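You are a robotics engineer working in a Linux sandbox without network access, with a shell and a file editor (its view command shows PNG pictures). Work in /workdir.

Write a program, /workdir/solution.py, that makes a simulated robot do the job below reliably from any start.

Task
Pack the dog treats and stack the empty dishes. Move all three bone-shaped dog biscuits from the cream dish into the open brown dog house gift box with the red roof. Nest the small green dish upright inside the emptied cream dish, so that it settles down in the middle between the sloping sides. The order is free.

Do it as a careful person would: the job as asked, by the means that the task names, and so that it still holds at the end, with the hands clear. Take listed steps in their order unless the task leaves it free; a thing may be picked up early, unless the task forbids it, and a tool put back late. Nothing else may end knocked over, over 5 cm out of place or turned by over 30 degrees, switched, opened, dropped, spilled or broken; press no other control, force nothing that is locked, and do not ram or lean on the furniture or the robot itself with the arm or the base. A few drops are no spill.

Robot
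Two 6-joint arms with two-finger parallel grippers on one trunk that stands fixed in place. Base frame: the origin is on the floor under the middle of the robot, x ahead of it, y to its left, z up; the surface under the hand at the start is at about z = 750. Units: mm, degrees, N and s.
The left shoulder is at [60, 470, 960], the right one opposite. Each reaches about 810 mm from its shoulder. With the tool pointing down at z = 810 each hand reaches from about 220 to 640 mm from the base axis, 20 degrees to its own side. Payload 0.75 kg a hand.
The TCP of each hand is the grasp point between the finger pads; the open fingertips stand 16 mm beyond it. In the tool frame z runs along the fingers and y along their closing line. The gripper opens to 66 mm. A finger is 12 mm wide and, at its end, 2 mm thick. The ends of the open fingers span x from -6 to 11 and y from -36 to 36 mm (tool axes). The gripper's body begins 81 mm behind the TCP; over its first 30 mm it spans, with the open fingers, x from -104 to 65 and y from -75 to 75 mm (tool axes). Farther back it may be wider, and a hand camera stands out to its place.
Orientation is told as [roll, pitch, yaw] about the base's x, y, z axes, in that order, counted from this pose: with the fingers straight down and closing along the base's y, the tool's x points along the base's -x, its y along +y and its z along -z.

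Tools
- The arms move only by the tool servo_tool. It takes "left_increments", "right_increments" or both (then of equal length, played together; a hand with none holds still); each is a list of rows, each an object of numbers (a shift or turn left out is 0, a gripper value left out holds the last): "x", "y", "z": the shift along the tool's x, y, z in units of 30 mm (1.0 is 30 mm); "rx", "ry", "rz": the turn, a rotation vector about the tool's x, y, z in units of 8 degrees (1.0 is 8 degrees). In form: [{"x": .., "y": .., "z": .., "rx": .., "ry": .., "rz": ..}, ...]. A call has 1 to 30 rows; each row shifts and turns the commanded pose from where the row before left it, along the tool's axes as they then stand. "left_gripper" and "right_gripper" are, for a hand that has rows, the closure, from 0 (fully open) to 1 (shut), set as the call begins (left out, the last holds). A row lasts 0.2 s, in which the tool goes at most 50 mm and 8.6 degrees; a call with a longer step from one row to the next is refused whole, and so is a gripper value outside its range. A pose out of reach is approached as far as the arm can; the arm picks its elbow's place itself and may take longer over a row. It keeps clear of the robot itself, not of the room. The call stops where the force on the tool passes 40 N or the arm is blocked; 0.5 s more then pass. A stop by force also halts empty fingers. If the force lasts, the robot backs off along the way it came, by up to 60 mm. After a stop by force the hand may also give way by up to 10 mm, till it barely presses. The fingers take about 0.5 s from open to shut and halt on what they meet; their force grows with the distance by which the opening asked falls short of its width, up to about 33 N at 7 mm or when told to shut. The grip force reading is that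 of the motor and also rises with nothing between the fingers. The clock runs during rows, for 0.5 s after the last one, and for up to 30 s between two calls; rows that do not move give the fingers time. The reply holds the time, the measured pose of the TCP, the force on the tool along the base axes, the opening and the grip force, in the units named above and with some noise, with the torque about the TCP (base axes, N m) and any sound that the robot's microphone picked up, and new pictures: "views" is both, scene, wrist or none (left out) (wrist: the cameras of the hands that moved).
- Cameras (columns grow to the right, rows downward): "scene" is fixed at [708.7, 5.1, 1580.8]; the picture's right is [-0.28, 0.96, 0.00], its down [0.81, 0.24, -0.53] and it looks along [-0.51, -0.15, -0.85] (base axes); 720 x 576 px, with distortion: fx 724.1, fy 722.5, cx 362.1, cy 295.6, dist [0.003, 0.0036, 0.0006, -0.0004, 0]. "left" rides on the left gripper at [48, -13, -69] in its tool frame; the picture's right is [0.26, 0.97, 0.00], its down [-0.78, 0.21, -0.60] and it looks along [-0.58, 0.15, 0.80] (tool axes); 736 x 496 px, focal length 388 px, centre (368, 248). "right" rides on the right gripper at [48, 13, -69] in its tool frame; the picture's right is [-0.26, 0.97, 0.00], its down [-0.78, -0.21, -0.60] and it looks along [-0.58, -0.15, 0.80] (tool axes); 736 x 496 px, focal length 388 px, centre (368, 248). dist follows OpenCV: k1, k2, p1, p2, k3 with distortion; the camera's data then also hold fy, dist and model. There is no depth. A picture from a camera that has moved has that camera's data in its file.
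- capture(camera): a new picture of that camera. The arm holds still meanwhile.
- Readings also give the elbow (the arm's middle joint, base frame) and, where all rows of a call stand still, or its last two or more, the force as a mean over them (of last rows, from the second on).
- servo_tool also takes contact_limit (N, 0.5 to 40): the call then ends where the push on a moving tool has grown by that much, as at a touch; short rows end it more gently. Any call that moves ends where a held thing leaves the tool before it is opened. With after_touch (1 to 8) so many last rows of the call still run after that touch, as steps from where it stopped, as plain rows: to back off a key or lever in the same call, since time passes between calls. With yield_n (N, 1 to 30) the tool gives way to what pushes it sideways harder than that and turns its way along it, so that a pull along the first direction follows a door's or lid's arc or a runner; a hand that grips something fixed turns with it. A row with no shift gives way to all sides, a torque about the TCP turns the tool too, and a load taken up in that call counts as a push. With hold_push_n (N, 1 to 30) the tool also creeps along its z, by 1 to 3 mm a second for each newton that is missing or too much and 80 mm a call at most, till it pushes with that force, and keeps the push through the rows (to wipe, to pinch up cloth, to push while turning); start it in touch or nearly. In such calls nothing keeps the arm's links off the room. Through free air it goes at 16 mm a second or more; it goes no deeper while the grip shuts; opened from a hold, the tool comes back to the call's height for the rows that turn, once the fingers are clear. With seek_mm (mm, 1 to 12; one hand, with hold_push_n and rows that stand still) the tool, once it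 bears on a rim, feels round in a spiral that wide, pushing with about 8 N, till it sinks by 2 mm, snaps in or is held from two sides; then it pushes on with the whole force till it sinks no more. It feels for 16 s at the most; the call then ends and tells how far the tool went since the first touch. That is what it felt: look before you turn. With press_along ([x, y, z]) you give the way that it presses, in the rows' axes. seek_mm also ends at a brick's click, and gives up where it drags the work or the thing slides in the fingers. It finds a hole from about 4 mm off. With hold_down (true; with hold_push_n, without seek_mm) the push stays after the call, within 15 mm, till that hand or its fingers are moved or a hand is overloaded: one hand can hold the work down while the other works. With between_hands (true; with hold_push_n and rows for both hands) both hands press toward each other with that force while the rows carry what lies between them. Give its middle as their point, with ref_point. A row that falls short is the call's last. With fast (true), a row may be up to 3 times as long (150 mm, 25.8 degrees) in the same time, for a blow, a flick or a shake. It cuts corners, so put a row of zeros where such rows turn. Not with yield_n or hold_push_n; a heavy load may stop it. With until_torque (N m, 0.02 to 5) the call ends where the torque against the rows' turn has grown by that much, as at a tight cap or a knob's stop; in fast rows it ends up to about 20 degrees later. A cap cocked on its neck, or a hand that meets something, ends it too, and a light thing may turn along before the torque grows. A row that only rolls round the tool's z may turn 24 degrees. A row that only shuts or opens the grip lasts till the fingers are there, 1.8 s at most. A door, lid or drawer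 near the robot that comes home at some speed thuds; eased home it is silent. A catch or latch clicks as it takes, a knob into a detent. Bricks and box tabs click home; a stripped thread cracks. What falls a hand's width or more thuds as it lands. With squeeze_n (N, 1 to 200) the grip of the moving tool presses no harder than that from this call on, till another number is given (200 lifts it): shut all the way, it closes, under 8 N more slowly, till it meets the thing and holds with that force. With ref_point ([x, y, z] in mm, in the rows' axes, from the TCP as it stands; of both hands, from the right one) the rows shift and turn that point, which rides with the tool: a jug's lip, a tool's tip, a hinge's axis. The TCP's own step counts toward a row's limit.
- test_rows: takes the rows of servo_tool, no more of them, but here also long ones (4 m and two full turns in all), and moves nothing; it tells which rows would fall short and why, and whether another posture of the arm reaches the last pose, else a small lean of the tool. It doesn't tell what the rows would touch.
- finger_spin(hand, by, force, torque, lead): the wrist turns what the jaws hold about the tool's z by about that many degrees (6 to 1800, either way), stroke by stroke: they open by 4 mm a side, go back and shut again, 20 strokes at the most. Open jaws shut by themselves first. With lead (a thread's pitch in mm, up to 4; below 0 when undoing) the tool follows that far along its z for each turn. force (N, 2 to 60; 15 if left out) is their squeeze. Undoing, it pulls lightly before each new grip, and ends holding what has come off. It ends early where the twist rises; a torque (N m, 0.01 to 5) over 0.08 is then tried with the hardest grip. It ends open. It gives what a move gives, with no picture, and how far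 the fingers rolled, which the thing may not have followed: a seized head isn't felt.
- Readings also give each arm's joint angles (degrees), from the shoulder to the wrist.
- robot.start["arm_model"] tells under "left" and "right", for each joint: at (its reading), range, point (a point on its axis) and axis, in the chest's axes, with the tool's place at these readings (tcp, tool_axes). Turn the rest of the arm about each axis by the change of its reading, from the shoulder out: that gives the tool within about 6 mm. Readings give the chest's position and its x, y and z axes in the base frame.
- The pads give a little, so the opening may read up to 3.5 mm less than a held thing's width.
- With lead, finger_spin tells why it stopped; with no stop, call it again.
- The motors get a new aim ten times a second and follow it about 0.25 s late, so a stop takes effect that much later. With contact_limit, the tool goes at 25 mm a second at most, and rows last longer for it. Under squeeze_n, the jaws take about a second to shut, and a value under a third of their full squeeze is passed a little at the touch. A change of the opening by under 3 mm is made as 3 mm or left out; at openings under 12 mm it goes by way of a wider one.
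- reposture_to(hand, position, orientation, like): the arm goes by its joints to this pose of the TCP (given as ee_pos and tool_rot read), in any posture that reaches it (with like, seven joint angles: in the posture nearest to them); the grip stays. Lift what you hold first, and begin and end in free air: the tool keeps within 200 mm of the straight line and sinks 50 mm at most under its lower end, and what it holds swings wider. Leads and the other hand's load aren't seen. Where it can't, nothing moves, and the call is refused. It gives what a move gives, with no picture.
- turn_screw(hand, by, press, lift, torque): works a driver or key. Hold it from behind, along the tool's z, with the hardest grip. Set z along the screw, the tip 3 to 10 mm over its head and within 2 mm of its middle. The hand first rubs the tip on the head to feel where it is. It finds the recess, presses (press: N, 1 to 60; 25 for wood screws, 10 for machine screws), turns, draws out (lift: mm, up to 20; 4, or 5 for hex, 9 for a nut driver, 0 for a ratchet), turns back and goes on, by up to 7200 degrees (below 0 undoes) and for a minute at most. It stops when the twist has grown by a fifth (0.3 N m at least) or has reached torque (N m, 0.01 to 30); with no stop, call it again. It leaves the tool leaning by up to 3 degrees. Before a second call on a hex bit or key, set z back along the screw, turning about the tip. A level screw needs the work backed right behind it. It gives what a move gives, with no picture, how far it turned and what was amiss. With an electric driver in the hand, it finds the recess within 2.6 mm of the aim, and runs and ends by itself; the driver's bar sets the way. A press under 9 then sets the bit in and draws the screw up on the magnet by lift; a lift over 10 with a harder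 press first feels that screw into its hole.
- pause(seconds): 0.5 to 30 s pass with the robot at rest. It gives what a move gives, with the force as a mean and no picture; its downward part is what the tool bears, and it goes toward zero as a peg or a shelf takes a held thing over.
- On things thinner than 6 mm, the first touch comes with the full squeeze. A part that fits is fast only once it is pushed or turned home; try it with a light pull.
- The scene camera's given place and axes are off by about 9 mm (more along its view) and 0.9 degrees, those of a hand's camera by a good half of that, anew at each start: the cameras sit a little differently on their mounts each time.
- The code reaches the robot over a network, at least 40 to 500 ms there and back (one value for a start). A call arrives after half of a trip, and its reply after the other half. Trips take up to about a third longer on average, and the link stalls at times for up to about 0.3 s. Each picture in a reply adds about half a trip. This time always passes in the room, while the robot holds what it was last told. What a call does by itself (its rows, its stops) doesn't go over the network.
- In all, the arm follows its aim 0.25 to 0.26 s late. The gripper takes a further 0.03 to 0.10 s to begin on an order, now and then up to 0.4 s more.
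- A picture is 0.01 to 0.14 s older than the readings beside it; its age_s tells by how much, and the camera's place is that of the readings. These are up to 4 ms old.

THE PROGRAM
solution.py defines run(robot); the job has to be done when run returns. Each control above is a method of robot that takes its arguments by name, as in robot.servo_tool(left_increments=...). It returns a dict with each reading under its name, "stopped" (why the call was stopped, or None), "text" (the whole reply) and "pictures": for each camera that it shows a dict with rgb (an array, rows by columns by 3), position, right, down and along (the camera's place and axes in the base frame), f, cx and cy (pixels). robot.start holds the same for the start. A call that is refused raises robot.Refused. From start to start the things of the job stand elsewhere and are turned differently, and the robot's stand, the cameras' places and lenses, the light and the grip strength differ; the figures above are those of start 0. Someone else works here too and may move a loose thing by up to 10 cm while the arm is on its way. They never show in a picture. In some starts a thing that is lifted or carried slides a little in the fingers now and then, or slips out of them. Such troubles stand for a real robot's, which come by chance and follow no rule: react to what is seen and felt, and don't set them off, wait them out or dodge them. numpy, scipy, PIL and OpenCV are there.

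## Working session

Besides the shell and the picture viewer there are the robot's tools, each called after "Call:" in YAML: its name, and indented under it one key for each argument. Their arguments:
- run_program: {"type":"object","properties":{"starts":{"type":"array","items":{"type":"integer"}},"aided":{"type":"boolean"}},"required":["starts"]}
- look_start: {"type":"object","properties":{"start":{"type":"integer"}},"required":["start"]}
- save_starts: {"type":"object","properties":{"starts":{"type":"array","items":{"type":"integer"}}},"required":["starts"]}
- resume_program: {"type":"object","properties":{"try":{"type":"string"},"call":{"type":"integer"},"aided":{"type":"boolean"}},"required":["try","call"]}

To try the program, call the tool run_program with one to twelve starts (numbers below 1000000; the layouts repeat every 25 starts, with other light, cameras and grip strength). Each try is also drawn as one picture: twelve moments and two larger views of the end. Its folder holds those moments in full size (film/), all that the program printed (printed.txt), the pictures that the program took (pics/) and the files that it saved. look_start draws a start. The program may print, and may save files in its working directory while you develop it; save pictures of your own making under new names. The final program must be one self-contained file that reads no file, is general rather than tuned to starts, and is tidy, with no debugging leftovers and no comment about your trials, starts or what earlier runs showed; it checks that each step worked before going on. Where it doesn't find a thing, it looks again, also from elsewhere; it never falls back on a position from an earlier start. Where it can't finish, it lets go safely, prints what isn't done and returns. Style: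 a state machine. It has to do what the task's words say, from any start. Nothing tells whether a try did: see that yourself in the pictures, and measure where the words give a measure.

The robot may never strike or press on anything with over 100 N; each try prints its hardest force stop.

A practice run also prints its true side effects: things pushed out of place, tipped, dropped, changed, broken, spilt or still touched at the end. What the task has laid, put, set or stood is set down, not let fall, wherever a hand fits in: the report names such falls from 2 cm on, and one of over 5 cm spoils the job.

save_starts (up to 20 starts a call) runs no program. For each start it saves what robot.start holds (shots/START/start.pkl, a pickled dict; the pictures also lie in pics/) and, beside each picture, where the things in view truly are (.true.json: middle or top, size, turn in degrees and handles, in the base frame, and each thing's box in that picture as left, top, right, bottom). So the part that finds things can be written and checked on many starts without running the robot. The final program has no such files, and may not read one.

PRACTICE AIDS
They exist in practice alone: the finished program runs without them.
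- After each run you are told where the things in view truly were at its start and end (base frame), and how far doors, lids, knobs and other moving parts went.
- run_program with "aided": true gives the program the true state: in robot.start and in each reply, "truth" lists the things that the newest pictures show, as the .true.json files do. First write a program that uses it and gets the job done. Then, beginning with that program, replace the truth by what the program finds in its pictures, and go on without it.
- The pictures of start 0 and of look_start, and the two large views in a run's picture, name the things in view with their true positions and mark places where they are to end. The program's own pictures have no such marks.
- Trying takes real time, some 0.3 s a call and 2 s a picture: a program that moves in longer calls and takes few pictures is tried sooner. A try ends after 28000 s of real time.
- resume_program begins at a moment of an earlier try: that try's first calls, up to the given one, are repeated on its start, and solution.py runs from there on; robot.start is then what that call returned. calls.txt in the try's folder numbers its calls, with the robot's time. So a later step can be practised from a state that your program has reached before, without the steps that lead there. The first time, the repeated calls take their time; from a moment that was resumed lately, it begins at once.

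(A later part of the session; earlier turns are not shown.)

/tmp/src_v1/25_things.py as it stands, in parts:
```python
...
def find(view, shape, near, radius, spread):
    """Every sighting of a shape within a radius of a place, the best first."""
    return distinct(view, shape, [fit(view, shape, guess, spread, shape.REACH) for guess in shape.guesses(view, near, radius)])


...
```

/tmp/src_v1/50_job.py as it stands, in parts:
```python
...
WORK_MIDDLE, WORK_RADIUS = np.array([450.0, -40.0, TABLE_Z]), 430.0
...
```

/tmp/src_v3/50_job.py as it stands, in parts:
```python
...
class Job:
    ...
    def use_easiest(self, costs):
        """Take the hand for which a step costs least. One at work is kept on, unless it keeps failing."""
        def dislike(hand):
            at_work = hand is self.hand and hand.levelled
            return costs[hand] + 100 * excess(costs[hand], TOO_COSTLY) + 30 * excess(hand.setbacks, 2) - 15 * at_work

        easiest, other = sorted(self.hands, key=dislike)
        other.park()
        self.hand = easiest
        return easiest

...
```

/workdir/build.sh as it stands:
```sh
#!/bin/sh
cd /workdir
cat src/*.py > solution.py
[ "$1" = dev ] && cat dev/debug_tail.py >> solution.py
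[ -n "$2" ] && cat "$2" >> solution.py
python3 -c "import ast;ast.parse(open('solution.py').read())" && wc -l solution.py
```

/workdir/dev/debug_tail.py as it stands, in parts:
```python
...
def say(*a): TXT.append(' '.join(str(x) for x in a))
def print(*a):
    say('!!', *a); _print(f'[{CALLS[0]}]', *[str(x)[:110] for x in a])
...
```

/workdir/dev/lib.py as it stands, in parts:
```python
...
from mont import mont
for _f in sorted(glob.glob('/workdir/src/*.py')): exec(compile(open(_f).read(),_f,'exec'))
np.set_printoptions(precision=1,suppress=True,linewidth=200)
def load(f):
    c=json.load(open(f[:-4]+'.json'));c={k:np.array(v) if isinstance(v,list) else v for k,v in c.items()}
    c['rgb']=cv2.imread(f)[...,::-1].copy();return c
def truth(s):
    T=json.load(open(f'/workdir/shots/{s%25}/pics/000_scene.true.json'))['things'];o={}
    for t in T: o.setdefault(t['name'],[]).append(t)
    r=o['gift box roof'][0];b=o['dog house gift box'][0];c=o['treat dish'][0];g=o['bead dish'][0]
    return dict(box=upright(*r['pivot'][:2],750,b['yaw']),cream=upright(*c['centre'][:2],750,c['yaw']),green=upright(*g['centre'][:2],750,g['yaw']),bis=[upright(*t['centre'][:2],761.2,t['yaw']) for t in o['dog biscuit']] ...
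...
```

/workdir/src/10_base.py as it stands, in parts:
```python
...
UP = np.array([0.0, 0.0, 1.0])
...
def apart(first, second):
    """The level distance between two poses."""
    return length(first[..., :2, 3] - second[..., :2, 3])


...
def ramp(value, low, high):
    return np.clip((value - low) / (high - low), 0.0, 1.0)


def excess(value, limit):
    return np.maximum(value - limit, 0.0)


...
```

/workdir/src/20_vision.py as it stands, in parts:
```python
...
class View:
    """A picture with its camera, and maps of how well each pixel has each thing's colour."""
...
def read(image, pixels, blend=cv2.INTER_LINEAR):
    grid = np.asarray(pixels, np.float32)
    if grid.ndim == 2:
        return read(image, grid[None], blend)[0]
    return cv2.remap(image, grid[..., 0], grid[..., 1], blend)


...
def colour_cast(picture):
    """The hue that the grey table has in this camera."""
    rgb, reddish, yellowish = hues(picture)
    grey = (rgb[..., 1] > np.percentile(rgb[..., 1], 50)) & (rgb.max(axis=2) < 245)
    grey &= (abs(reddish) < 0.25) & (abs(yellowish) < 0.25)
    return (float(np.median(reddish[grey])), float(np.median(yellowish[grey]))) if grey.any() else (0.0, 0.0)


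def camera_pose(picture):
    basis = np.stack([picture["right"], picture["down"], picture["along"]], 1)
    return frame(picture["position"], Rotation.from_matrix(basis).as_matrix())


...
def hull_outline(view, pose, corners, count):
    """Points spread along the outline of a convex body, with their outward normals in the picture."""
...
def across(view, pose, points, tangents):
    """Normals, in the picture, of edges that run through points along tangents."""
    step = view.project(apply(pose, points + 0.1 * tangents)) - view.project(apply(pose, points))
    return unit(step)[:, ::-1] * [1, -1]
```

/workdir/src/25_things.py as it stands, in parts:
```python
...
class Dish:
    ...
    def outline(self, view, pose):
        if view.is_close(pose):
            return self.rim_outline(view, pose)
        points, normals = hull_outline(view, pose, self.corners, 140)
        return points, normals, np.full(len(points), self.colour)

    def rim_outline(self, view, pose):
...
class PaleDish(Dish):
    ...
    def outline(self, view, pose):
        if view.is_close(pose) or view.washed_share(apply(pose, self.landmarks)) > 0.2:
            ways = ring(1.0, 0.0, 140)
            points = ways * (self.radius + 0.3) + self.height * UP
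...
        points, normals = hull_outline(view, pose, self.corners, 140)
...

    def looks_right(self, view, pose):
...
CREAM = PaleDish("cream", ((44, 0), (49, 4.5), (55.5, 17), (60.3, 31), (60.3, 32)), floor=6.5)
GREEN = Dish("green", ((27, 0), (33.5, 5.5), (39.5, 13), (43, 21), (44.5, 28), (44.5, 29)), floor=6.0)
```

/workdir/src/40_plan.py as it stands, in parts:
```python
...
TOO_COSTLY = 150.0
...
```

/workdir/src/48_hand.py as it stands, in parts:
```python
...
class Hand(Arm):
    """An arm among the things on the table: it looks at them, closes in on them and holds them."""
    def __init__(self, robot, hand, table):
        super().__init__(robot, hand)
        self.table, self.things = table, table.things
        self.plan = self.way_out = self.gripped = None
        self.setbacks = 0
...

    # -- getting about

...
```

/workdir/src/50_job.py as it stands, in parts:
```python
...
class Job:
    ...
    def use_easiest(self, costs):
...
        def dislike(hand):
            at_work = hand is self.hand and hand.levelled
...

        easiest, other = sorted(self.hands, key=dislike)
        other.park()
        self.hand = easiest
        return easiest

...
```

```bash
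cd /workdir && export OMP_NUM_THREADS=1 OPENBLAS_NUM_THREADS=1 && grep -c PaleDish src/25_things.py && python3 - <<'E'
def sub(p,*pairs):
    s=open(p).read()
    for a,b in pairs:
        assert s.count(a)==1,(p,a,s.count(a));s=s.replace(a,b)
    open(p,'w').write(s)
sub('/workdir/src/25_things.py',
('''        return *hull_outline(view, pose, self.corners, 140), np.full(140, self.colour)
''','''        points, normals = hull_outline(view, pose, self.corners, 140)
        return points, normals, np.full(len(points), self.colour)
'''),
('''            return points, across(view, pose, points, np.cross(ways, UP)), np.full(140, "light")
        return *hull_outline(view, pose, self.corners, 140), np.full(140, "")
''','''            return points, across(view, pose, points, np.cross(ways, UP)), np.full(len(points), "light")
        points, normals = hull_outline(view, pose, self.corners, 140)
        return points, normals, np.full(len(points), "")
'''))
sub('/workdir/src/48_hand.py',
('''        self.setbacks = 0

''','''        self.setbacks = 0
        view = self.view()
        self.glare = view.washed[view.free > 0].mean()

'''))
sub('/workdir/src/50_job.py',
('''        """Take the hand for which a step costs least. One at work is kept on, unless it keeps failing."""''',
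 '''        """Take the hand that sees well and for which a step costs least. One at work is kept on, unless it fails."""'''),
('''            return costs[hand] + 100 * excess(costs[hand], TOO_COSTLY) + 30 * excess(hand.setbacks, 2) - 15 * at_work
''','''            return (costs[hand] + 100 * excess(costs[hand], TOO_COSTLY) + 30 * excess(hand.setbacks, 2)
                    + 60 * ramp(hand.glare, 0.25, 0.6) - 15 * at_work)
'''))
E
cat > dev/t_glare.py <<'E'
from dev.lib import *
out=[]
for f in sorted(glob.glob('runs/02[2367]*/pics/000_[lr]*.png')+glob.glob('shots/*/pics/000_[lr]*.png')):
    p=load(f);v=View(p,camera_pose(p),(0,0));g=v.rgb[...,1];free=g>0.45*np.percentile(g,75)
    out.append((round(float(v.washed[free].mean()),2),f.split('/')[1],f[-9:-4]))
print(len(out),sorted(out)[::-1][:12])
E
python3 -m dev.t_glare
cat > dev/t_scene2.py <<'E'
"""cream and green in the last fixed-camera picture of each run, and in the one before the nesting"""
from dev.lib import *
from multiprocessing import Pool
def one(a):
    run,gain=a;fs=sorted(glob.glob(run+'/pics/*_scene.png'));s=int(run.split('start')[1]);T=truth(s);o=[]
    p=load(fs[0]);bright=lambda p:dict(p,rgb=np.clip(p['rgb']*gain,0,255).astype(np.uint8));cast=colour_cast(bright(p))
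    for f in (fs[0],fs[-1]):
        p=bright(load(f));v=View(p,camera_pose(p),cast)
        for sh,t in ((CREAM,T['cream']),(GREEN,T['green'] if f is fs[0] else T['cream'])):
            r=find(v,sh,WORK_MIDDLE,WORK_RADIUS,(15,15,12,.5,.5,15))
            o.append('none' if not r else 'ok' if apart(r[0].pose,t)<50 else 'FALSE')
    return run[5:],o
if __name__=='__main__':
    import collections;cv2.setNumThreads(1)
    for gain in (1.0,1.35):
        with Pool(2) as P: R=P.map(one,[(r,gain) for r in sorted(glob.glob('runs/02[2367]_*'))])
        print(gain,[dict(collections.Counter(o[k] for _,o in R)) for k in range(4)],[r for r,o in R if 'FALSE' in o][:8])
E
echo new; python3 -m dev.t_scene2; mkdir -p /tmp/old && rm -rf /tmp/old/* && cp -r /tmp/src_v3 /tmp/old/src && sed "s#/workdir/src/#/tmp/old/src/#" dev/lib.py > dev/lib_old.py && sed "s/dev.lib/dev.lib_old/" dev/t_scene2.py > dev/t_scene2_old.py && echo old && python3 -m dev.t_scene2_old
```

```text
2
336 [(0.68, '027_start618', 'right'), (0.34, '453', '_left'), (0.34, '451', '_left'), (0.25, '425', '_left'), (0.23, '442', '_left'), (0.23, '027_start617', '_left'), (0.22, '30', 'right'), (0.15, '437', '_left'), (0.15, '023_start519', '_left'), (0.14, '435', '_left'), (0.13, '408', '_left'), (0.11, '428', '_left')]
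new
1.0 [{'ok': 47, 'FALSE': 1}, {'ok': 48}, {'ok': 45, 'none': 2, 'FALSE': 1}, {'ok': 45, 'none': 3}] ['023_start523']
1.35 [{'ok': 48}, {'ok': 48}, {'ok': 45, 'none': 1, 'FALSE': 2}, {'ok': 45, 'none': 3}] ['023_start523', '027_start614']
old
1.0 [{'ok': 47, 'FALSE': 1}, {'ok': 48}, {'ok': 45, 'none': 2, 'FALSE': 1}, {'ok': 45, 'none': 3}] ['023_start523']
1.35 [{'ok': 47, 'FALSE': 1}, {'ok': 48}, {'ok': 45, 'none': 1, 'FALSE': 2}, {'ok': 45, 'none': 3}] ['023_start523', '027_start614']
```

```bash
cd /workdir && cat > dev/noglare.py <<'E'

_hi = Hand.__init__
def hi(s, *a):
    _hi(s, *a); say('glare', s.hand, round(float(s.glare), 2)); s.glare = 0.0
Hand.__init__ = hi
E
./build.sh dev dev/noglare.py
```

```text
1803 solution.py
```

Call:
run_program:
  starts: [618,622,451,453]
  aided: true

```text
start 618: the program ran to its end; ended at 201 s after 69 calls; force stops 0; side effects: none; picture: runs/029_start618/film.png
truly, at the start (base frame, mm): dog biscuit middle [328.0, 54.0, 761.0], turned -87.0 degrees; dog house gift box middle [496.0, 3.0, 794.0], turned 37.0 degrees; dog biscuit middle [350.0, 50.0, 761.0], turned -94.0 degrees; dog biscuit middle [372.0, 46.0, 761.0], turned -88.0 degrees; bead dish middle [407.0, -129.0, 765.0], turned 105.0 degrees; treat dish middle [350.0, 50.0, 766.0], turned -90.0 degrees; gift box roof middle [483.0, 20.0, 850.0], turned to 200.0 degrees (shut 0.0, open 200.0); stamping platform lid middle [545.0, 290.0, 764.0], turned to -0.3 degrees (shut 0.0, open 180.0); stamping platform middle [549.0, 290.0, 759.0], turned -90.0 degrees; woof word stamp middle [565.0, 285.0, 760.0], turned 90.0 degrees; white card scrap middle [583.0, -139.0, 750.0], its own corners [[541.0, -85.0, 750.0], [541.0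, -193.0, 750.0], [625.0, -194.0, 750.0], [625.0, -86.0, 750.0]], 100% lying open
truly, at the end (base frame, mm): dog house gift box middle [496.0, 3.0, 794.0], turned 37.0 degrees; bead dish middle [346.0, 52.0, 772.0], turned 179.0 degrees; treat dish middle [350.0, 51.0, 766.0], turned -91.0 degrees; cream card middle [490.0, 480.0, 750.0], its own corners [[449.0, 530.0, 750.0], [457.0, 425.0, 750.0], [531.0, 430.0, 750.0], [523.0, 535.0, 750.0]], 100% lying open; stamp scrubbing pad middle [520.0, -560.0, 757.0], turned -90.0 degrees; kraft card middle [500.0, 610.0, 750.0], its own corners [[468.0, 666.0, 750.0], [459.0, 561.0, 750.0], [532.0, 554.0, 750.0], [541.0, 659.0, 750.0]], 100% lying open; stamping platform lid middle [545.0, 290.0, 764.0], turned to -0.3 degrees (shut 0.0, open 180.0); stamping platform middle [549.0, 290.0, 759.0], turned -90.0 degrees; woof word stamp middle [565.0, 285.0, 760.0], turned 90.0 degrees; bowl stamp middle [644.0, -565.0, 756.0], turned -90.0 degrees
truly, parts that move: gift box roof turns from 0 (shut) to 200 (open) degrees: 200 at the start, 200 to 200 on the way, 200 at the end; stamping platform lid turns from 0 (shut) to 180 (open) degrees: -0.3 at the start, -0.3 to -0.3 on the way, -0.3 at the end
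[31] Setback: the biscuit is no longer where it was
[69] Done: the biscuits are in the box and the green dish is nested in the cream dish.
calls 69 real s 243 cpu s 20

start 622: the program ran to its end; ended at 189 s after 61 calls; force stops 0; side effects: none; picture: runs/029_start622/film.png
truly, at the start (base frame, mm): dog biscuit middle [328.0, 54.0, 761.0], turned -87.0 degrees; dog house gift box middle [580.0, 118.0, 794.0], turned 23.0 degrees; dog biscuit middle [350.0, 50.0, 761.0], turned -94.0 degrees; dog biscuit middle [372.0, 46.0, 761.0], turned -88.0 degrees; bead dish middle [329.0, -162.0, 765.0], turned 95.0 degrees; treat dish middle [350.0, 50.0, 766.0], turned -90.0 degrees; gift box roof middle [571.0, 138.0, 850.0], turned to 200.0 degrees (shut 0.0, open 200.0); stamping platform lid middle [545.0, 290.0, 764.0], turned to -0.3 degrees (shut 0.0, open 180.0); stamping platform middle [549.0, 290.0, 759.0], turned -90.0 degrees; white card scrap middle [583.0, -140.0, 750.0], its own corners [[541.0, -85.0, 750.0], [541.0, -193.0, 750.0], [625.0, -194.0, 750.0], [625.0, -86.0, 750.0]], 100% lying open; woof word stamp middle [565.0, 285.0, 760.0], turned 90.0 degrees; small acrylic block middle [586.0, -270.0, 762.0], turned -85.0 degrees; cream card middle [490.0, 480.0, 750.0], its own corners [[450.0, 530.0, 750.0], [457.0, 425.0, 750.0], [531.0, 430.0, 750.0], [523.0, 535.0, 750.0]], 100% lying open; dog stamp middle [672.0, -252.0, 769.0], turned -90.0 degrees
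truly, at the end (base frame, mm): dog house gift box middle [580.0, 118.0, 794.0], turned 23.0 degrees; dog biscuit middle [591.0, 112.0, 759.0], turned 12.0 degrees; dog biscuit middle [581.0, 137.0, 755.0], turned 10.0 degrees; bead dish middle [350.0, 47.0, 772.0], turned -174.0 degrees; treat dish middle [348.0, 45.0, 766.0], turned -90.0 degrees; cream card middle [490.0, 480.0, 750.0], its own corners [[450.0, 530.0, 750.0], [457.0, 425.0, 750.0], [531.0, 430.0, 750.0], [523.0, 535.0, 750.0]], 100% lying open; stamp scrubbing pad middle [520.0, -560.0, 757.0], turned -90.0 degrees; kraft card middle [500.0, 610.0, 750.0], its own corners [[468.0, 665.0, 750.0], [459.0, 561.0, 750.0], [532.0, 554.0, 750.0], [542.0, 659.0, 750.0]], 100% lying open; stamping platform lid middle [545.0, 290.0, 764.0], turned to -0.3 degrees (shut 0.0, open 180.0); stamping platform middle [549.0, 290.0, 759.0], turned -90.0 degrees; woof word stamp middle [565.0, 285.0, 760.0], turned 90.0 degrees; gift box roof middle [571.0, 138.0, 850.0], turned to 200.0 degrees (shut 0.0, open 200.0)
truly, parts that move: gift box roof turns from 0 (shut) to 200 (open) degrees: 200 at the start, 200 to 200 on the way, 200 at the end; stamping platform lid turns from 0 (shut) to 180 (open) degrees: -0.3 at the start, -0.3 to -0.3 on the way, -0.3 at the end
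[61] Done: the biscuits are in the box and the green dish is nested in the cream dish.
calls 61 real s 231 cpu s 17

start 451: the program ran to its end; ended at 157 s after 58 calls; force stops 0; side effects: none; picture: runs/029_start451/film.png
truly, at the start (base frame, mm): dog biscuit middle [378.0, -46.0, 761.0], turned -87.0 degrees; dog house gift box middle [542.0, -132.0, 794.0], turned 157.0 degrees; dog biscuit middle [400.0, -50.0, 761.0], turned -94.0 degrees; dog biscuit middle [422.0, -54.0, 761.0], turned -88.0 degrees; bead dish middle [458.0, -255.0, 765.0], turned -87.0 degrees; treat dish middle [400.0, -50.0, 766.0], turned -90.0 degrees; gift box roof middle [533.0, -152.0, 850.0], turned to 200.0 degrees (shut 0.0, open 200.0); stamping platform lid middle [595.0, 190.0, 764.0], turned to -0.3 degrees (shut 0.0, open 180.0); stamping platform middle [599.0, 190.0, 759.0], turned -90.0 degrees; woof word stamp middle [615.0, 185.0, 760.0], turned 90.0 degrees
truly, at the end (base frame, mm): dog biscuit middle [544.0, -116.0, 755.0], turned -26.0 degrees; dog house gift box middle [542.0, -132.0, 794.0], turned 157.0 degrees; dog biscuit middle [544.0, -112.0, 764.0], turned 154.0 degrees; dog biscuit middle [545.0, -108.0, 773.0], turned 161.0 degrees; bead dish middle [405.0, -54.0, 772.0], turned -103.0 degrees; treat dish middle [401.0, -55.0, 766.0], turned -89.0 degrees; cream card middle [540.0, 380.0, 750.0], its own corners [[499.0, 430.0, 750.0], [507.0, 325.0, 750.0], [581.0, 330.0, 750.0], [573.0, 435.0, 750.0]], 100% lying open; kraft card middle [550.0, 510.0, 750.0], its own corners [[518.0, 566.0, 750.0], [509.0, 461.0, 750.0], [582.0, 454.0, 750.0], [591.0, 559.0, 750.0]], 100% lying open; gift box roof middle [533.0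, -152.0, 850.0], turned to 200.0 degrees (shut 0.0, open 200.0); small acrylic block middle [636.0, -370.0, 762.0], turned -85.0 degrees; stamp scrubbing pad middle [570.0, -660.0, 757.0], turned -90.0 degrees
truly, parts that move: gift box roof turns from 0 (shut) to 200 (open) degrees: 200 at the start, 200 to 200 on the way, 200 at the end; stamping platform lid turns from 0 (shut) to 180 (open) degrees: -0.3 at the start, -0.3 to -0.3 on the way, -0.3 at the end
[58] Done: the biscuits are in the box and the green dish is nested in the cream dish.
calls 58 real s 206 cpu s 17

start 453: the program ran to its end; ended at 185 s after 63 calls; force stops 0; side effects: none; picture: runs/029_start453/film.png
truly, at the start (base frame, mm): dog biscuit middle [378.0, 4.0, 761.0], turned -87.0 degrees; dog house gift box middle [568.0, 10.0, 794.0], turned -15.0 degrees; dog biscuit middle [400.0, 0.0, 761.0], turned -94.0 degrees; dog biscuit middle [422.0, -4.0, 761.0], turned -88.0 degrees; bead dish middle [395.0, -257.0, 765.0], turned 100.0 degrees; treat dish middle [400.0, 0.0, 766.0], turned -90.0 degrees; gift box roof middle [573.0, 31.0, 850.0], turned to 200.0 degrees (shut 0.0, open 200.0); white card scrap middle [633.0, -189.0, 750.0], its own corners [[591.0, -135.0, 750.0], [591.0, -243.0, 750.0], [675.0, -244.0, 750.0], [675.0, -136.0, 750.0]], 100% lying open
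truly, at the end (base frame, mm): dog biscuit middle [565.0, -6.0, 755.0], turned 168.0 degrees; dog house gift box middle [567.0, 9.0, 794.0], turned -15.0 degrees; dog biscuit middle [568.0, -4.0, 764.0], turned 166.0 degrees; dog biscuit middle [561.0, -19.0, 759.0], turned 167.0 degrees; bead dish middle [401.0, 4.0, 772.0], turned 135.0 degrees; treat dish middle [401.0, 5.0, 766.0], turned -92.0 degrees; cream card middle [540.0, 430.0, 750.0], its own corners [[499.0, 480.0, 750.0], [507.0, 375.0, 750.0], [581.0, 380.0, 750.0], [573.0, 485.0, 750.0]], 100% lying open; kraft card middle [550.0, 560.0, 750.0], its own corners [[518.0, 616.0, 750.0], [509.0, 511.0, 750.0], [582.0, 504.0, 750.0], [591.0, 609.0, 750.0]], 100% lying open; stamp scrubbing pad middle [570.0, -610.0, 757.0], turned -90.0 degrees
truly, parts that move: gift box roof turns from 0 (shut) to 200 (open) degrees: 200 at the start, 200 to 200 on the way, 200 at the end; stamping platform lid turns from 0 (shut) to 180 (open) degrees: -0.3 at the start, -0.3 to -0.3 on the way, -0.3 at the end
[63] Done: the biscuits are in the box and the green dish is nested in the cream dish.
calls 63 real s 228 cpu s 16
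```

```bash
cd /workdir && ./build.sh && for r in runs/029_*; do echo == $r; grep -E "glare|CREAM|GREEN|!!|## (check|centre|set_|search|put)" $r/log.txt | cut -c1-130 | tail -32; done
```

```text
1703 solution.py
== runs/029_start451
glare right 0.0
glare left 0.35
      watch CREAM [419.4 -51.7 750. ] -2 was None
      watch GREEN [ 474.5 -263.3  750. ] -1 was None
      found CREAM [398.4 -52.1 750.6]  yaw -1.6 tilt 1.1 sup 0.92 shown 1.00
      again x7 CREAM [397.8 -50.  750.6] d [-0.2  2.   0.6] yaw -0.0 tilt 0.6 sup 0.81 shown 0.61
      found CREAM [402.5 -52.5 750.6]  yaw -3.1 tilt 3.6 sup 0.88 shown 0.87
      again x7 CREAM [402.4 -51.6 749.8] d [-1.9  0.3 -0.2] yaw -0.0 tilt 0.5 sup 0.75 shown 0.47
      found CREAM [402.6 -54.8 751. ]  yaw -2.3 tilt 3.5 sup 0.88 shown 0.86
      again x7 CREAM [403.2 -54.2 751.1] d [-1.1 -0.2  1.1] yaw -0.0 tilt 1.0 sup 0.80 shown 0.60
## check_dishes
      found CREAM [400.  -57.1 753.8]  yaw -1.2 tilt 1.6 sup 0.93 shown 0.86
      NONE; best GREEN [392.3 -82.5 750. ]  yaw 0.0 tilt 0.0 sup 0.00 shown 0.90
      found GREEN [ 458.5 -255.9  749.3]  yaw 3.3 tilt 1.4 sup 0.94 shown 0.89
      again x1 GREEN [ 459.1 -253.1  748.9] d [ 1.4  2.8 -1.1] yaw -0.0 tilt 2.0 sup 0.86 shown 0.79
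      again x1 GREEN [ 461.1 -252.9  778.4] d [-1.3 -1.1 -0.4] yaw -0.5 tilt 1.5 sup 0.90 shown 0.56
      again x1 GREEN [ 415.3 -174.4  774.9] d [-1.4 -0.7 -0.4] yaw -8.2 tilt 1.0 sup 0.92 shown 0.58
## centre_dish
      again x1 GREEN [401.  -56.3 790.1] d [-1.2 -0.4  0.7] yaw -16.6 tilt 3.1 sup 0.97 shown 0.51
      again x1 CREAM [400.  -54.4 751.9] d [-0.9 -0.4  1.9] yaw 0.0 tilt 0.0 sup 0.93 shown 0.14
## set_dish
## check_dishes
      found CREAM [399.  -54.6 748.6]  yaw -3.5 tilt 0.9 sup 0.87 shown 1.00
      found GREEN [409.2 -50.7 752. ]  yaw 3.6 tilt 5.0 sup 0.71 shown 1.00
!! Done: the biscuits are in the box and the green dish is nested in the cream dish.
== runs/029_start453
glare right 0.0
glare left 0.34
      watch CREAM [406.3 -17.9 750. ] -7 was None
      watch GREEN [ 396.4 -277.5  750. ] -0 was None
      found CREAM [398.1  -3.7 749. ]  yaw -0.6 tilt 2.1 sup 0.91 shown 0.99
      again x1 CREAM [396.7   0.7 748.7] d [ 0.   3.8 -1.3] yaw 0.0 tilt 0.6 sup 0.89 shown 0.68
      found CREAM [397.4   0.6 750.1]  yaw 0.7 tilt 1.9 sup 0.91 shown 1.00
      again x1 CREAM [398.3   5.9 748. ] d [ 1.7  4.7 -2. ] yaw -0.0 tilt 0.4 sup 0.94 shown 0.53
      found CREAM [401.3  -1.1 748.6]  yaw -3.5 tilt 2.3 sup 0.93 shown 1.00
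      again x1 CREAM [398.8   6.2 747.4] d [-0.5  7.4 -2.6] yaw 0.0 tilt 1.5 sup 0.90 shown 0.46
      again x1 CREAM [399.8   6.8 747.1] d [ 0.9  0.6 -0.3] yaw -0.0 tilt 0.8 sup 0.97 shown 0.46
## check_dishes
      found CREAM [402.8  -2.  749.3]  yaw -1.8 tilt 0.4 sup 0.87 shown 0.96
      found GREEN [ 394.3 -262.2  741.4]  yaw -4.1 tilt 1.6 sup 0.97 shown 1.00
      again x1 GREEN [ 387.  -259.2  746.9] d [-2.6  1.7 -3.1] yaw 0.0 tilt 0.9 sup 0.91 shown 0.84
      again x1 GREEN [ 386.7 -259.4  746.6] d [-0.3 -0.2 -0.3] yaw 0.0 tilt 0.9 sup 0.92 shown 0.82
      again x1 GREEN [ 385.3 -262.1  775.9] d [-1.4 -1.1  1.3] yaw 0.7 tilt 4.0 sup 0.96 shown 0.54
      again x1 GREEN [ 395.9 -126.7  770.8] d [ 0.5 -2.  -0.4] yaw 21.9 tilt 3.4 sup 0.89 shown 0.55
## centre_dish
      again x1 GREEN [402.8  -2.5 788.3] d [ 1.8 -1.8 -1.3] yaw 40.2 tilt 1.2 sup 0.89 shown 0.55
      again x1 CREAM [396.6   2.3 751.2] d [-5.7  4.8  1.2] yaw 0.0 tilt 0.2 sup 0.95 shown 0.21
      again x1 GREEN [397.2   1.4 786.9] d [ 1.9 -1.8 -1.5] yaw 40.2 tilt 0.9 sup 0.86 shown 0.55
      again x1 CREAM [396.2   2.  751.5] d [-1.1 -0.7  1.5] yaw 0.0 tilt 0.2 sup 0.90 shown 0.21
## set_dish
## check_dishes
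      found CREAM [402.   -2.7 753.3]  yaw 0.6 tilt 1.4 sup 0.92 shown 1.00
      found GREEN [401.1  -1.9 762.9]  yaw -0.8 tilt 0.8 sup 1.00 shown 1.00
!! Done: the biscuits are in the box and the green dish is nested in the cream dish.
== runs/029_start618
glare left 0.0
      watch CREAM [329.7  53.3 750. ] -6 was None
      watch GREEN [ 388.7 -126.6  750. ] -2 was None
      NONE; best CREAM [352.   47.8 753.5]  yaw -0.0 tilt 0.1 sup 0.96 shown 0.24
      again x2 CREAM [351.1  47.6 751.4] d [21.4 -5.7  1.4] yaw -5.5 tilt 0.9 sup 0.96 shown 0.24
      again x1 CREAM [351.7  48.6 751.4] d [ 0.6  1.  -0.1] yaw -5.5 tilt 1.0 sup 0.86 shown 0.14
      NONE; best CREAM [482.9   4.9 751. ]  yaw -0.3 tilt 0.3 sup 0.15 shown 0.56
      again x1 CREAM [346.7  48.6 753.4] d [-5.1  0.1  2. ] yaw -5.5 tilt 1.4 sup 0.95 shown 0.42
      again x1 CREAM [349.3  51.1 753.8] d [2.7 2.5 0.4] yaw -5.4 tilt 1.3 sup 0.88 shown 0.38
      found CREAM [351.1  49.2 755.2]  yaw -0.0 tilt 0.2 sup 0.87 shown 0.62
      again x1 CREAM [352.9  49.1 750.3] d [ 2.1 -1.3  0.3] yaw 0.0 tilt 0.1 sup 0.93 shown 0.10
!! Setback: the biscuit is no longer where it was
      found CREAM [349.1  49.  754.6]  yaw -0.1 tilt 1.0 sup 0.97 shown 1.00
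      again x1 CREAM [346.7  43.1 749.1] d [-0.8 -4.8 -0.9] yaw -0.0 tilt 1.4 sup 0.95 shown 0.58
      again x1 CREAM [346.9  42.9 749.1] d [ 0.2 -0.1  0. ] yaw -0.0 tilt 1.4 sup 0.95 shown 0.56
## check_dishes
      found CREAM [343.3  49.9 756.2]  yaw 3.7 tilt 0.6 sup 1.00 shown 0.96
      NONE; best GREEN [353.5  60.  752.6]  yaw -5.1 tilt 0.2 sup 0.22 shown 0.78
      found GREEN [ 398.  -136.6  752.6]  yaw 1.5 tilt 2.0 sup 0.97 shown 1.00
      again x1 GREEN [ 399.9 -139.6  752.9] d [ 0.8 -0.7  2.9] yaw -0.0 tilt 0.5 sup 0.95 shown 0.79
      again x1 GREEN [ 399.1 -134.9  766.7] d [0.5 1.8 2.2] yaw -0.1 tilt 1.4 sup 0.98 shown 0.52
      again x1 GREEN [378.7 -67.3 769.3] d [-1.4  2.5  3. ] yaw 25.7 tilt 0.7 sup 0.95 shown 0.51
## centre_dish
      again x1 GREEN [346.   44.5 791.6] d [-0.9  0.9  1.7] yaw 71.9 tilt 0.7 sup 0.94 shown 0.52
      again x1 CREAM [341.2  39.4 748.6] d [-1.6 -7.6 -1.4] yaw -0.0 tilt 0.1 sup 0.99 shown 0.21
      again x1 GREEN [339.7  39.4 792.2] d [-1.2  0.9  1.8] yaw 72.1 tilt 0.1 sup 0.93 shown 0.52
      again x1 CREAM [341.1  38.6 748.5] d [ 0.7 -1.2 -1.5] yaw 0.0 tilt 0.2 sup 0.95 shown 0.21
## set_dish
## check_dishes
      found CREAM [340.9  35.9 748. ]  yaw -1.6 tilt 0.9 sup 0.92 shown 1.00
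      found GREEN [338.   37.6 756. ]  yaw -1.5 tilt 1.9 sup 1.00 shown 1.00
!! Done: the biscuits are in the box and the green dish is nested in the cream dish.
== runs/029_start622
glare right 0.02
glare left 0.04
      watch CREAM [357.4  38.2 750. ] 9 was None
      watch GREEN [ 329.6 -174.7  750. ] 3 was None
      found CREAM [345.5  53.5 751.3]  yaw 5.5 tilt 1.5 sup 0.91 shown 1.00
      again x7 CREAM [347.9  51.8 750.7] d [ 2.7 -2.1  0.7] yaw -0.0 tilt 0.1 sup 0.80 shown 0.57
      found CREAM [354.6  49.2 750.5]  yaw 0.3 tilt 1.6 sup 0.85 shown 0.86
      again x1 CREAM [351.5  51.1 750.9] d [-3.9  2.   0.9] yaw -0.0 tilt 1.1 sup 0.91 shown 0.48
      again x1 CREAM [350.8  51.6 750.6] d [-0.7  0.6 -0.3] yaw -0.1 tilt 1.3 sup 0.90 shown 0.48
      found CREAM [354.7  49.3 750.7]  yaw 1.4 tilt 1.8 sup 0.86 shown 0.86
      again x7 CREAM [351.9  49.  750.8] d [-3.6 -0.5  0.8] yaw -0.0 tilt 0.6 sup 0.84 shown 0.63
      again x7 CREAM [351.9  49.5 750.9] d [0.  0.5 0.1] yaw -0.0 tilt 0.6 sup 0.81 shown 0.56
## check_dishes
      found CREAM [350.4  53.4 753.8]  yaw -0.1 tilt 0.5 sup 0.91 shown 0.94
      NONE; best GREEN [344.1  66.4 756.9]  yaw -1.5 tilt 0.3 sup 0.21 shown 0.69
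      found GREEN [ 331.6 -164.2  749.6]  yaw -5.3 tilt 1.6 sup 0.98 shown 0.95
      again x1 GREEN [ 332.8 -161.1  749.7] d [ 0.3  2.6 -0.3] yaw -0.0 tilt 0.9 sup 0.91 shown 0.79
      again x1 GREEN [ 334.6 -157.2  766.3] d [-2.   2.9  0.5] yaw 0.2 tilt 2.9 sup 0.88 shown 0.49
      again x1 GREEN [363.8 -65.4 769.1] d [-4.1  1.5  0.8] yaw 38.5 tilt 2.4 sup 0.91 shown 0.49
## centre_dish
      again x1 GREEN [354.3  50.4 791.1] d [-2.1 -1.6 -0.5] yaw 87.9 tilt 0.6 sup 0.87 shown 0.50
      again x1 CREAM [348.1  50.9 749. ] d [-4.  -0.6 -1. ] yaw 0.0 tilt 0.0 sup 0.92 shown 0.14
      again x1 GREEN [344.3  49.9 793. ] d [-5.2 -2.7  1.3] yaw 88.2 tilt 1.5 sup 0.93 shown 0.49
      again x1 CREAM [348.1  50.9 748.7] d [ 0.7 -0.2 -1.3] yaw -0.0 tilt 0.0 sup 0.92 shown 0.14
## set_dish
## check_dishes
      found CREAM [347.8  52.7 750.6]  yaw -2.5 tilt 1.5 sup 0.97 shown 0.85
      found GREEN [349.4  56.1 760.4]  yaw 4.4 tilt 2.4 sup 1.00 shown 1.00
!! Done: the biscuits are in the box and the green dish is nested in the cream dish.
```

```bash
cd /workdir && ./build.sh && awk 'length>120{print FILENAME": "FNR}' solution.py; grep -nE "truth|open\(|imwrite|np\.save|pickle|environ|import os|VARIANT" solution.py; python3 -m pyflakes solution.py 2>&1 | head -3; cp solution.py dev/final_v4.py; diff dev/final_v3.py solution.py | grep '^>' | cut -c1-125
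```

```text
1703 solution.py
python3.13: No module named pyflakes
>     # The dishes' edges, which can vanish where a picture is washed out.
>     PALE = ("light", "green")
>             "light": np.log(self.rgb[..., 1] + 4),
>     def washed_share(self, points):
>         """How much of the picture is washed out at those points that it shows."""
>         pixels = self.project(points)
>         shown = self.shows(pixels)
>         return read(self.washed, pixels) @ shown / max(shown.sum(), 1)
> 
>         """How well pixels have a colour. Cream can't be told where the picture is washed out."""
>         return match + (colour == "cream") * read(self.washed, pixels) * (if_washed - match)
>             match = read(self.colours[colour], lines)
>             fall = np.maximum(match, (colour in self.PALE) * read(self.washed, lines))[:, :-12] - match[:, 12:]
>             worth *= np.maximum(fall > 0.4 * fall.max(axis=1, keepdims=True) + 0.05, 0.25 * (colour == "light"))
>     A pale thing's outline is out of view where the picture is washed out beside it.
>             lost = np.isin(colours, view.PALE) * read(view.washed, pixels + 4 * normals)
>             shown = np.maximum(met, shown * (1 - lost))
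>             return Sighting(pose, met.sum() / max(shown.sum(), 10), shown.mean())
>         if view.is_close(pose):
>         return points, normals, np.full(len(points), self.colour)
>         pixels = view.project(apply(pose, self.solid))
>         return read(view.colours[self.colour], pixels) @ view.shows(pixels) > 0.3 * view.shows(pixels).sum()
> 
> 
> class PaleDish(Dish):
>     """A dish of nearly the table's colour. From close by and in a washed-out picture it is told by its light rim."""
> 
>     def outline(self, view, pose):
>         if view.is_close(pose) or view.washed_share(apply(pose, self.landmarks)) > 0.2:
>             ways = ring(1.0, 0.0, 140)
>             points = ways * (self.radius + 0.3) + self.height * UP
>             return points, across(view, pose, points, np.cross(ways, UP)), np.full(len(points), "light")
>         points, normals = hull_outline(view, pose, self.corners, 140)
>         return points, normals, np.full(len(points), "")
> 
>     def looks_right(self, view, pose):
> CREAM = PaleDish("cream", ((44, 0), (49, 4.5), (55.5, 17), (60.3, 31), (60.3, 32)), floor=6.5)
>         view = self.view()
>         self.glare = view.washed[view.free > 0].mean()
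>                 if self.is_dazzled_at(shape):
>                     return self.relocate(shape)
>     def is_dazzled_at(self, shape):
>         """Whether this is the cream dish, and the newest picture too washed out to show that it has gone."""
>         return shape is CREAM and self.view().washed_share(apply(self.things[CREAM], CREAM.landmarks)) > 0.4
> 
>         if not self.see_again(shape, tilt) and not self.is_dazzled_at(shape):
>         """Take the hand that sees well and for which a step costs least. One at work is kept on, unless it fails."""
>             return (costs[hand] + 100 * excess(costs[hand], TOO_COSTLY) + 30 * excess(hand.setbacks, 2)
>                     + 60 * ramp(hand.glare, 0.25, 0.6) - 15 * at_work)
```

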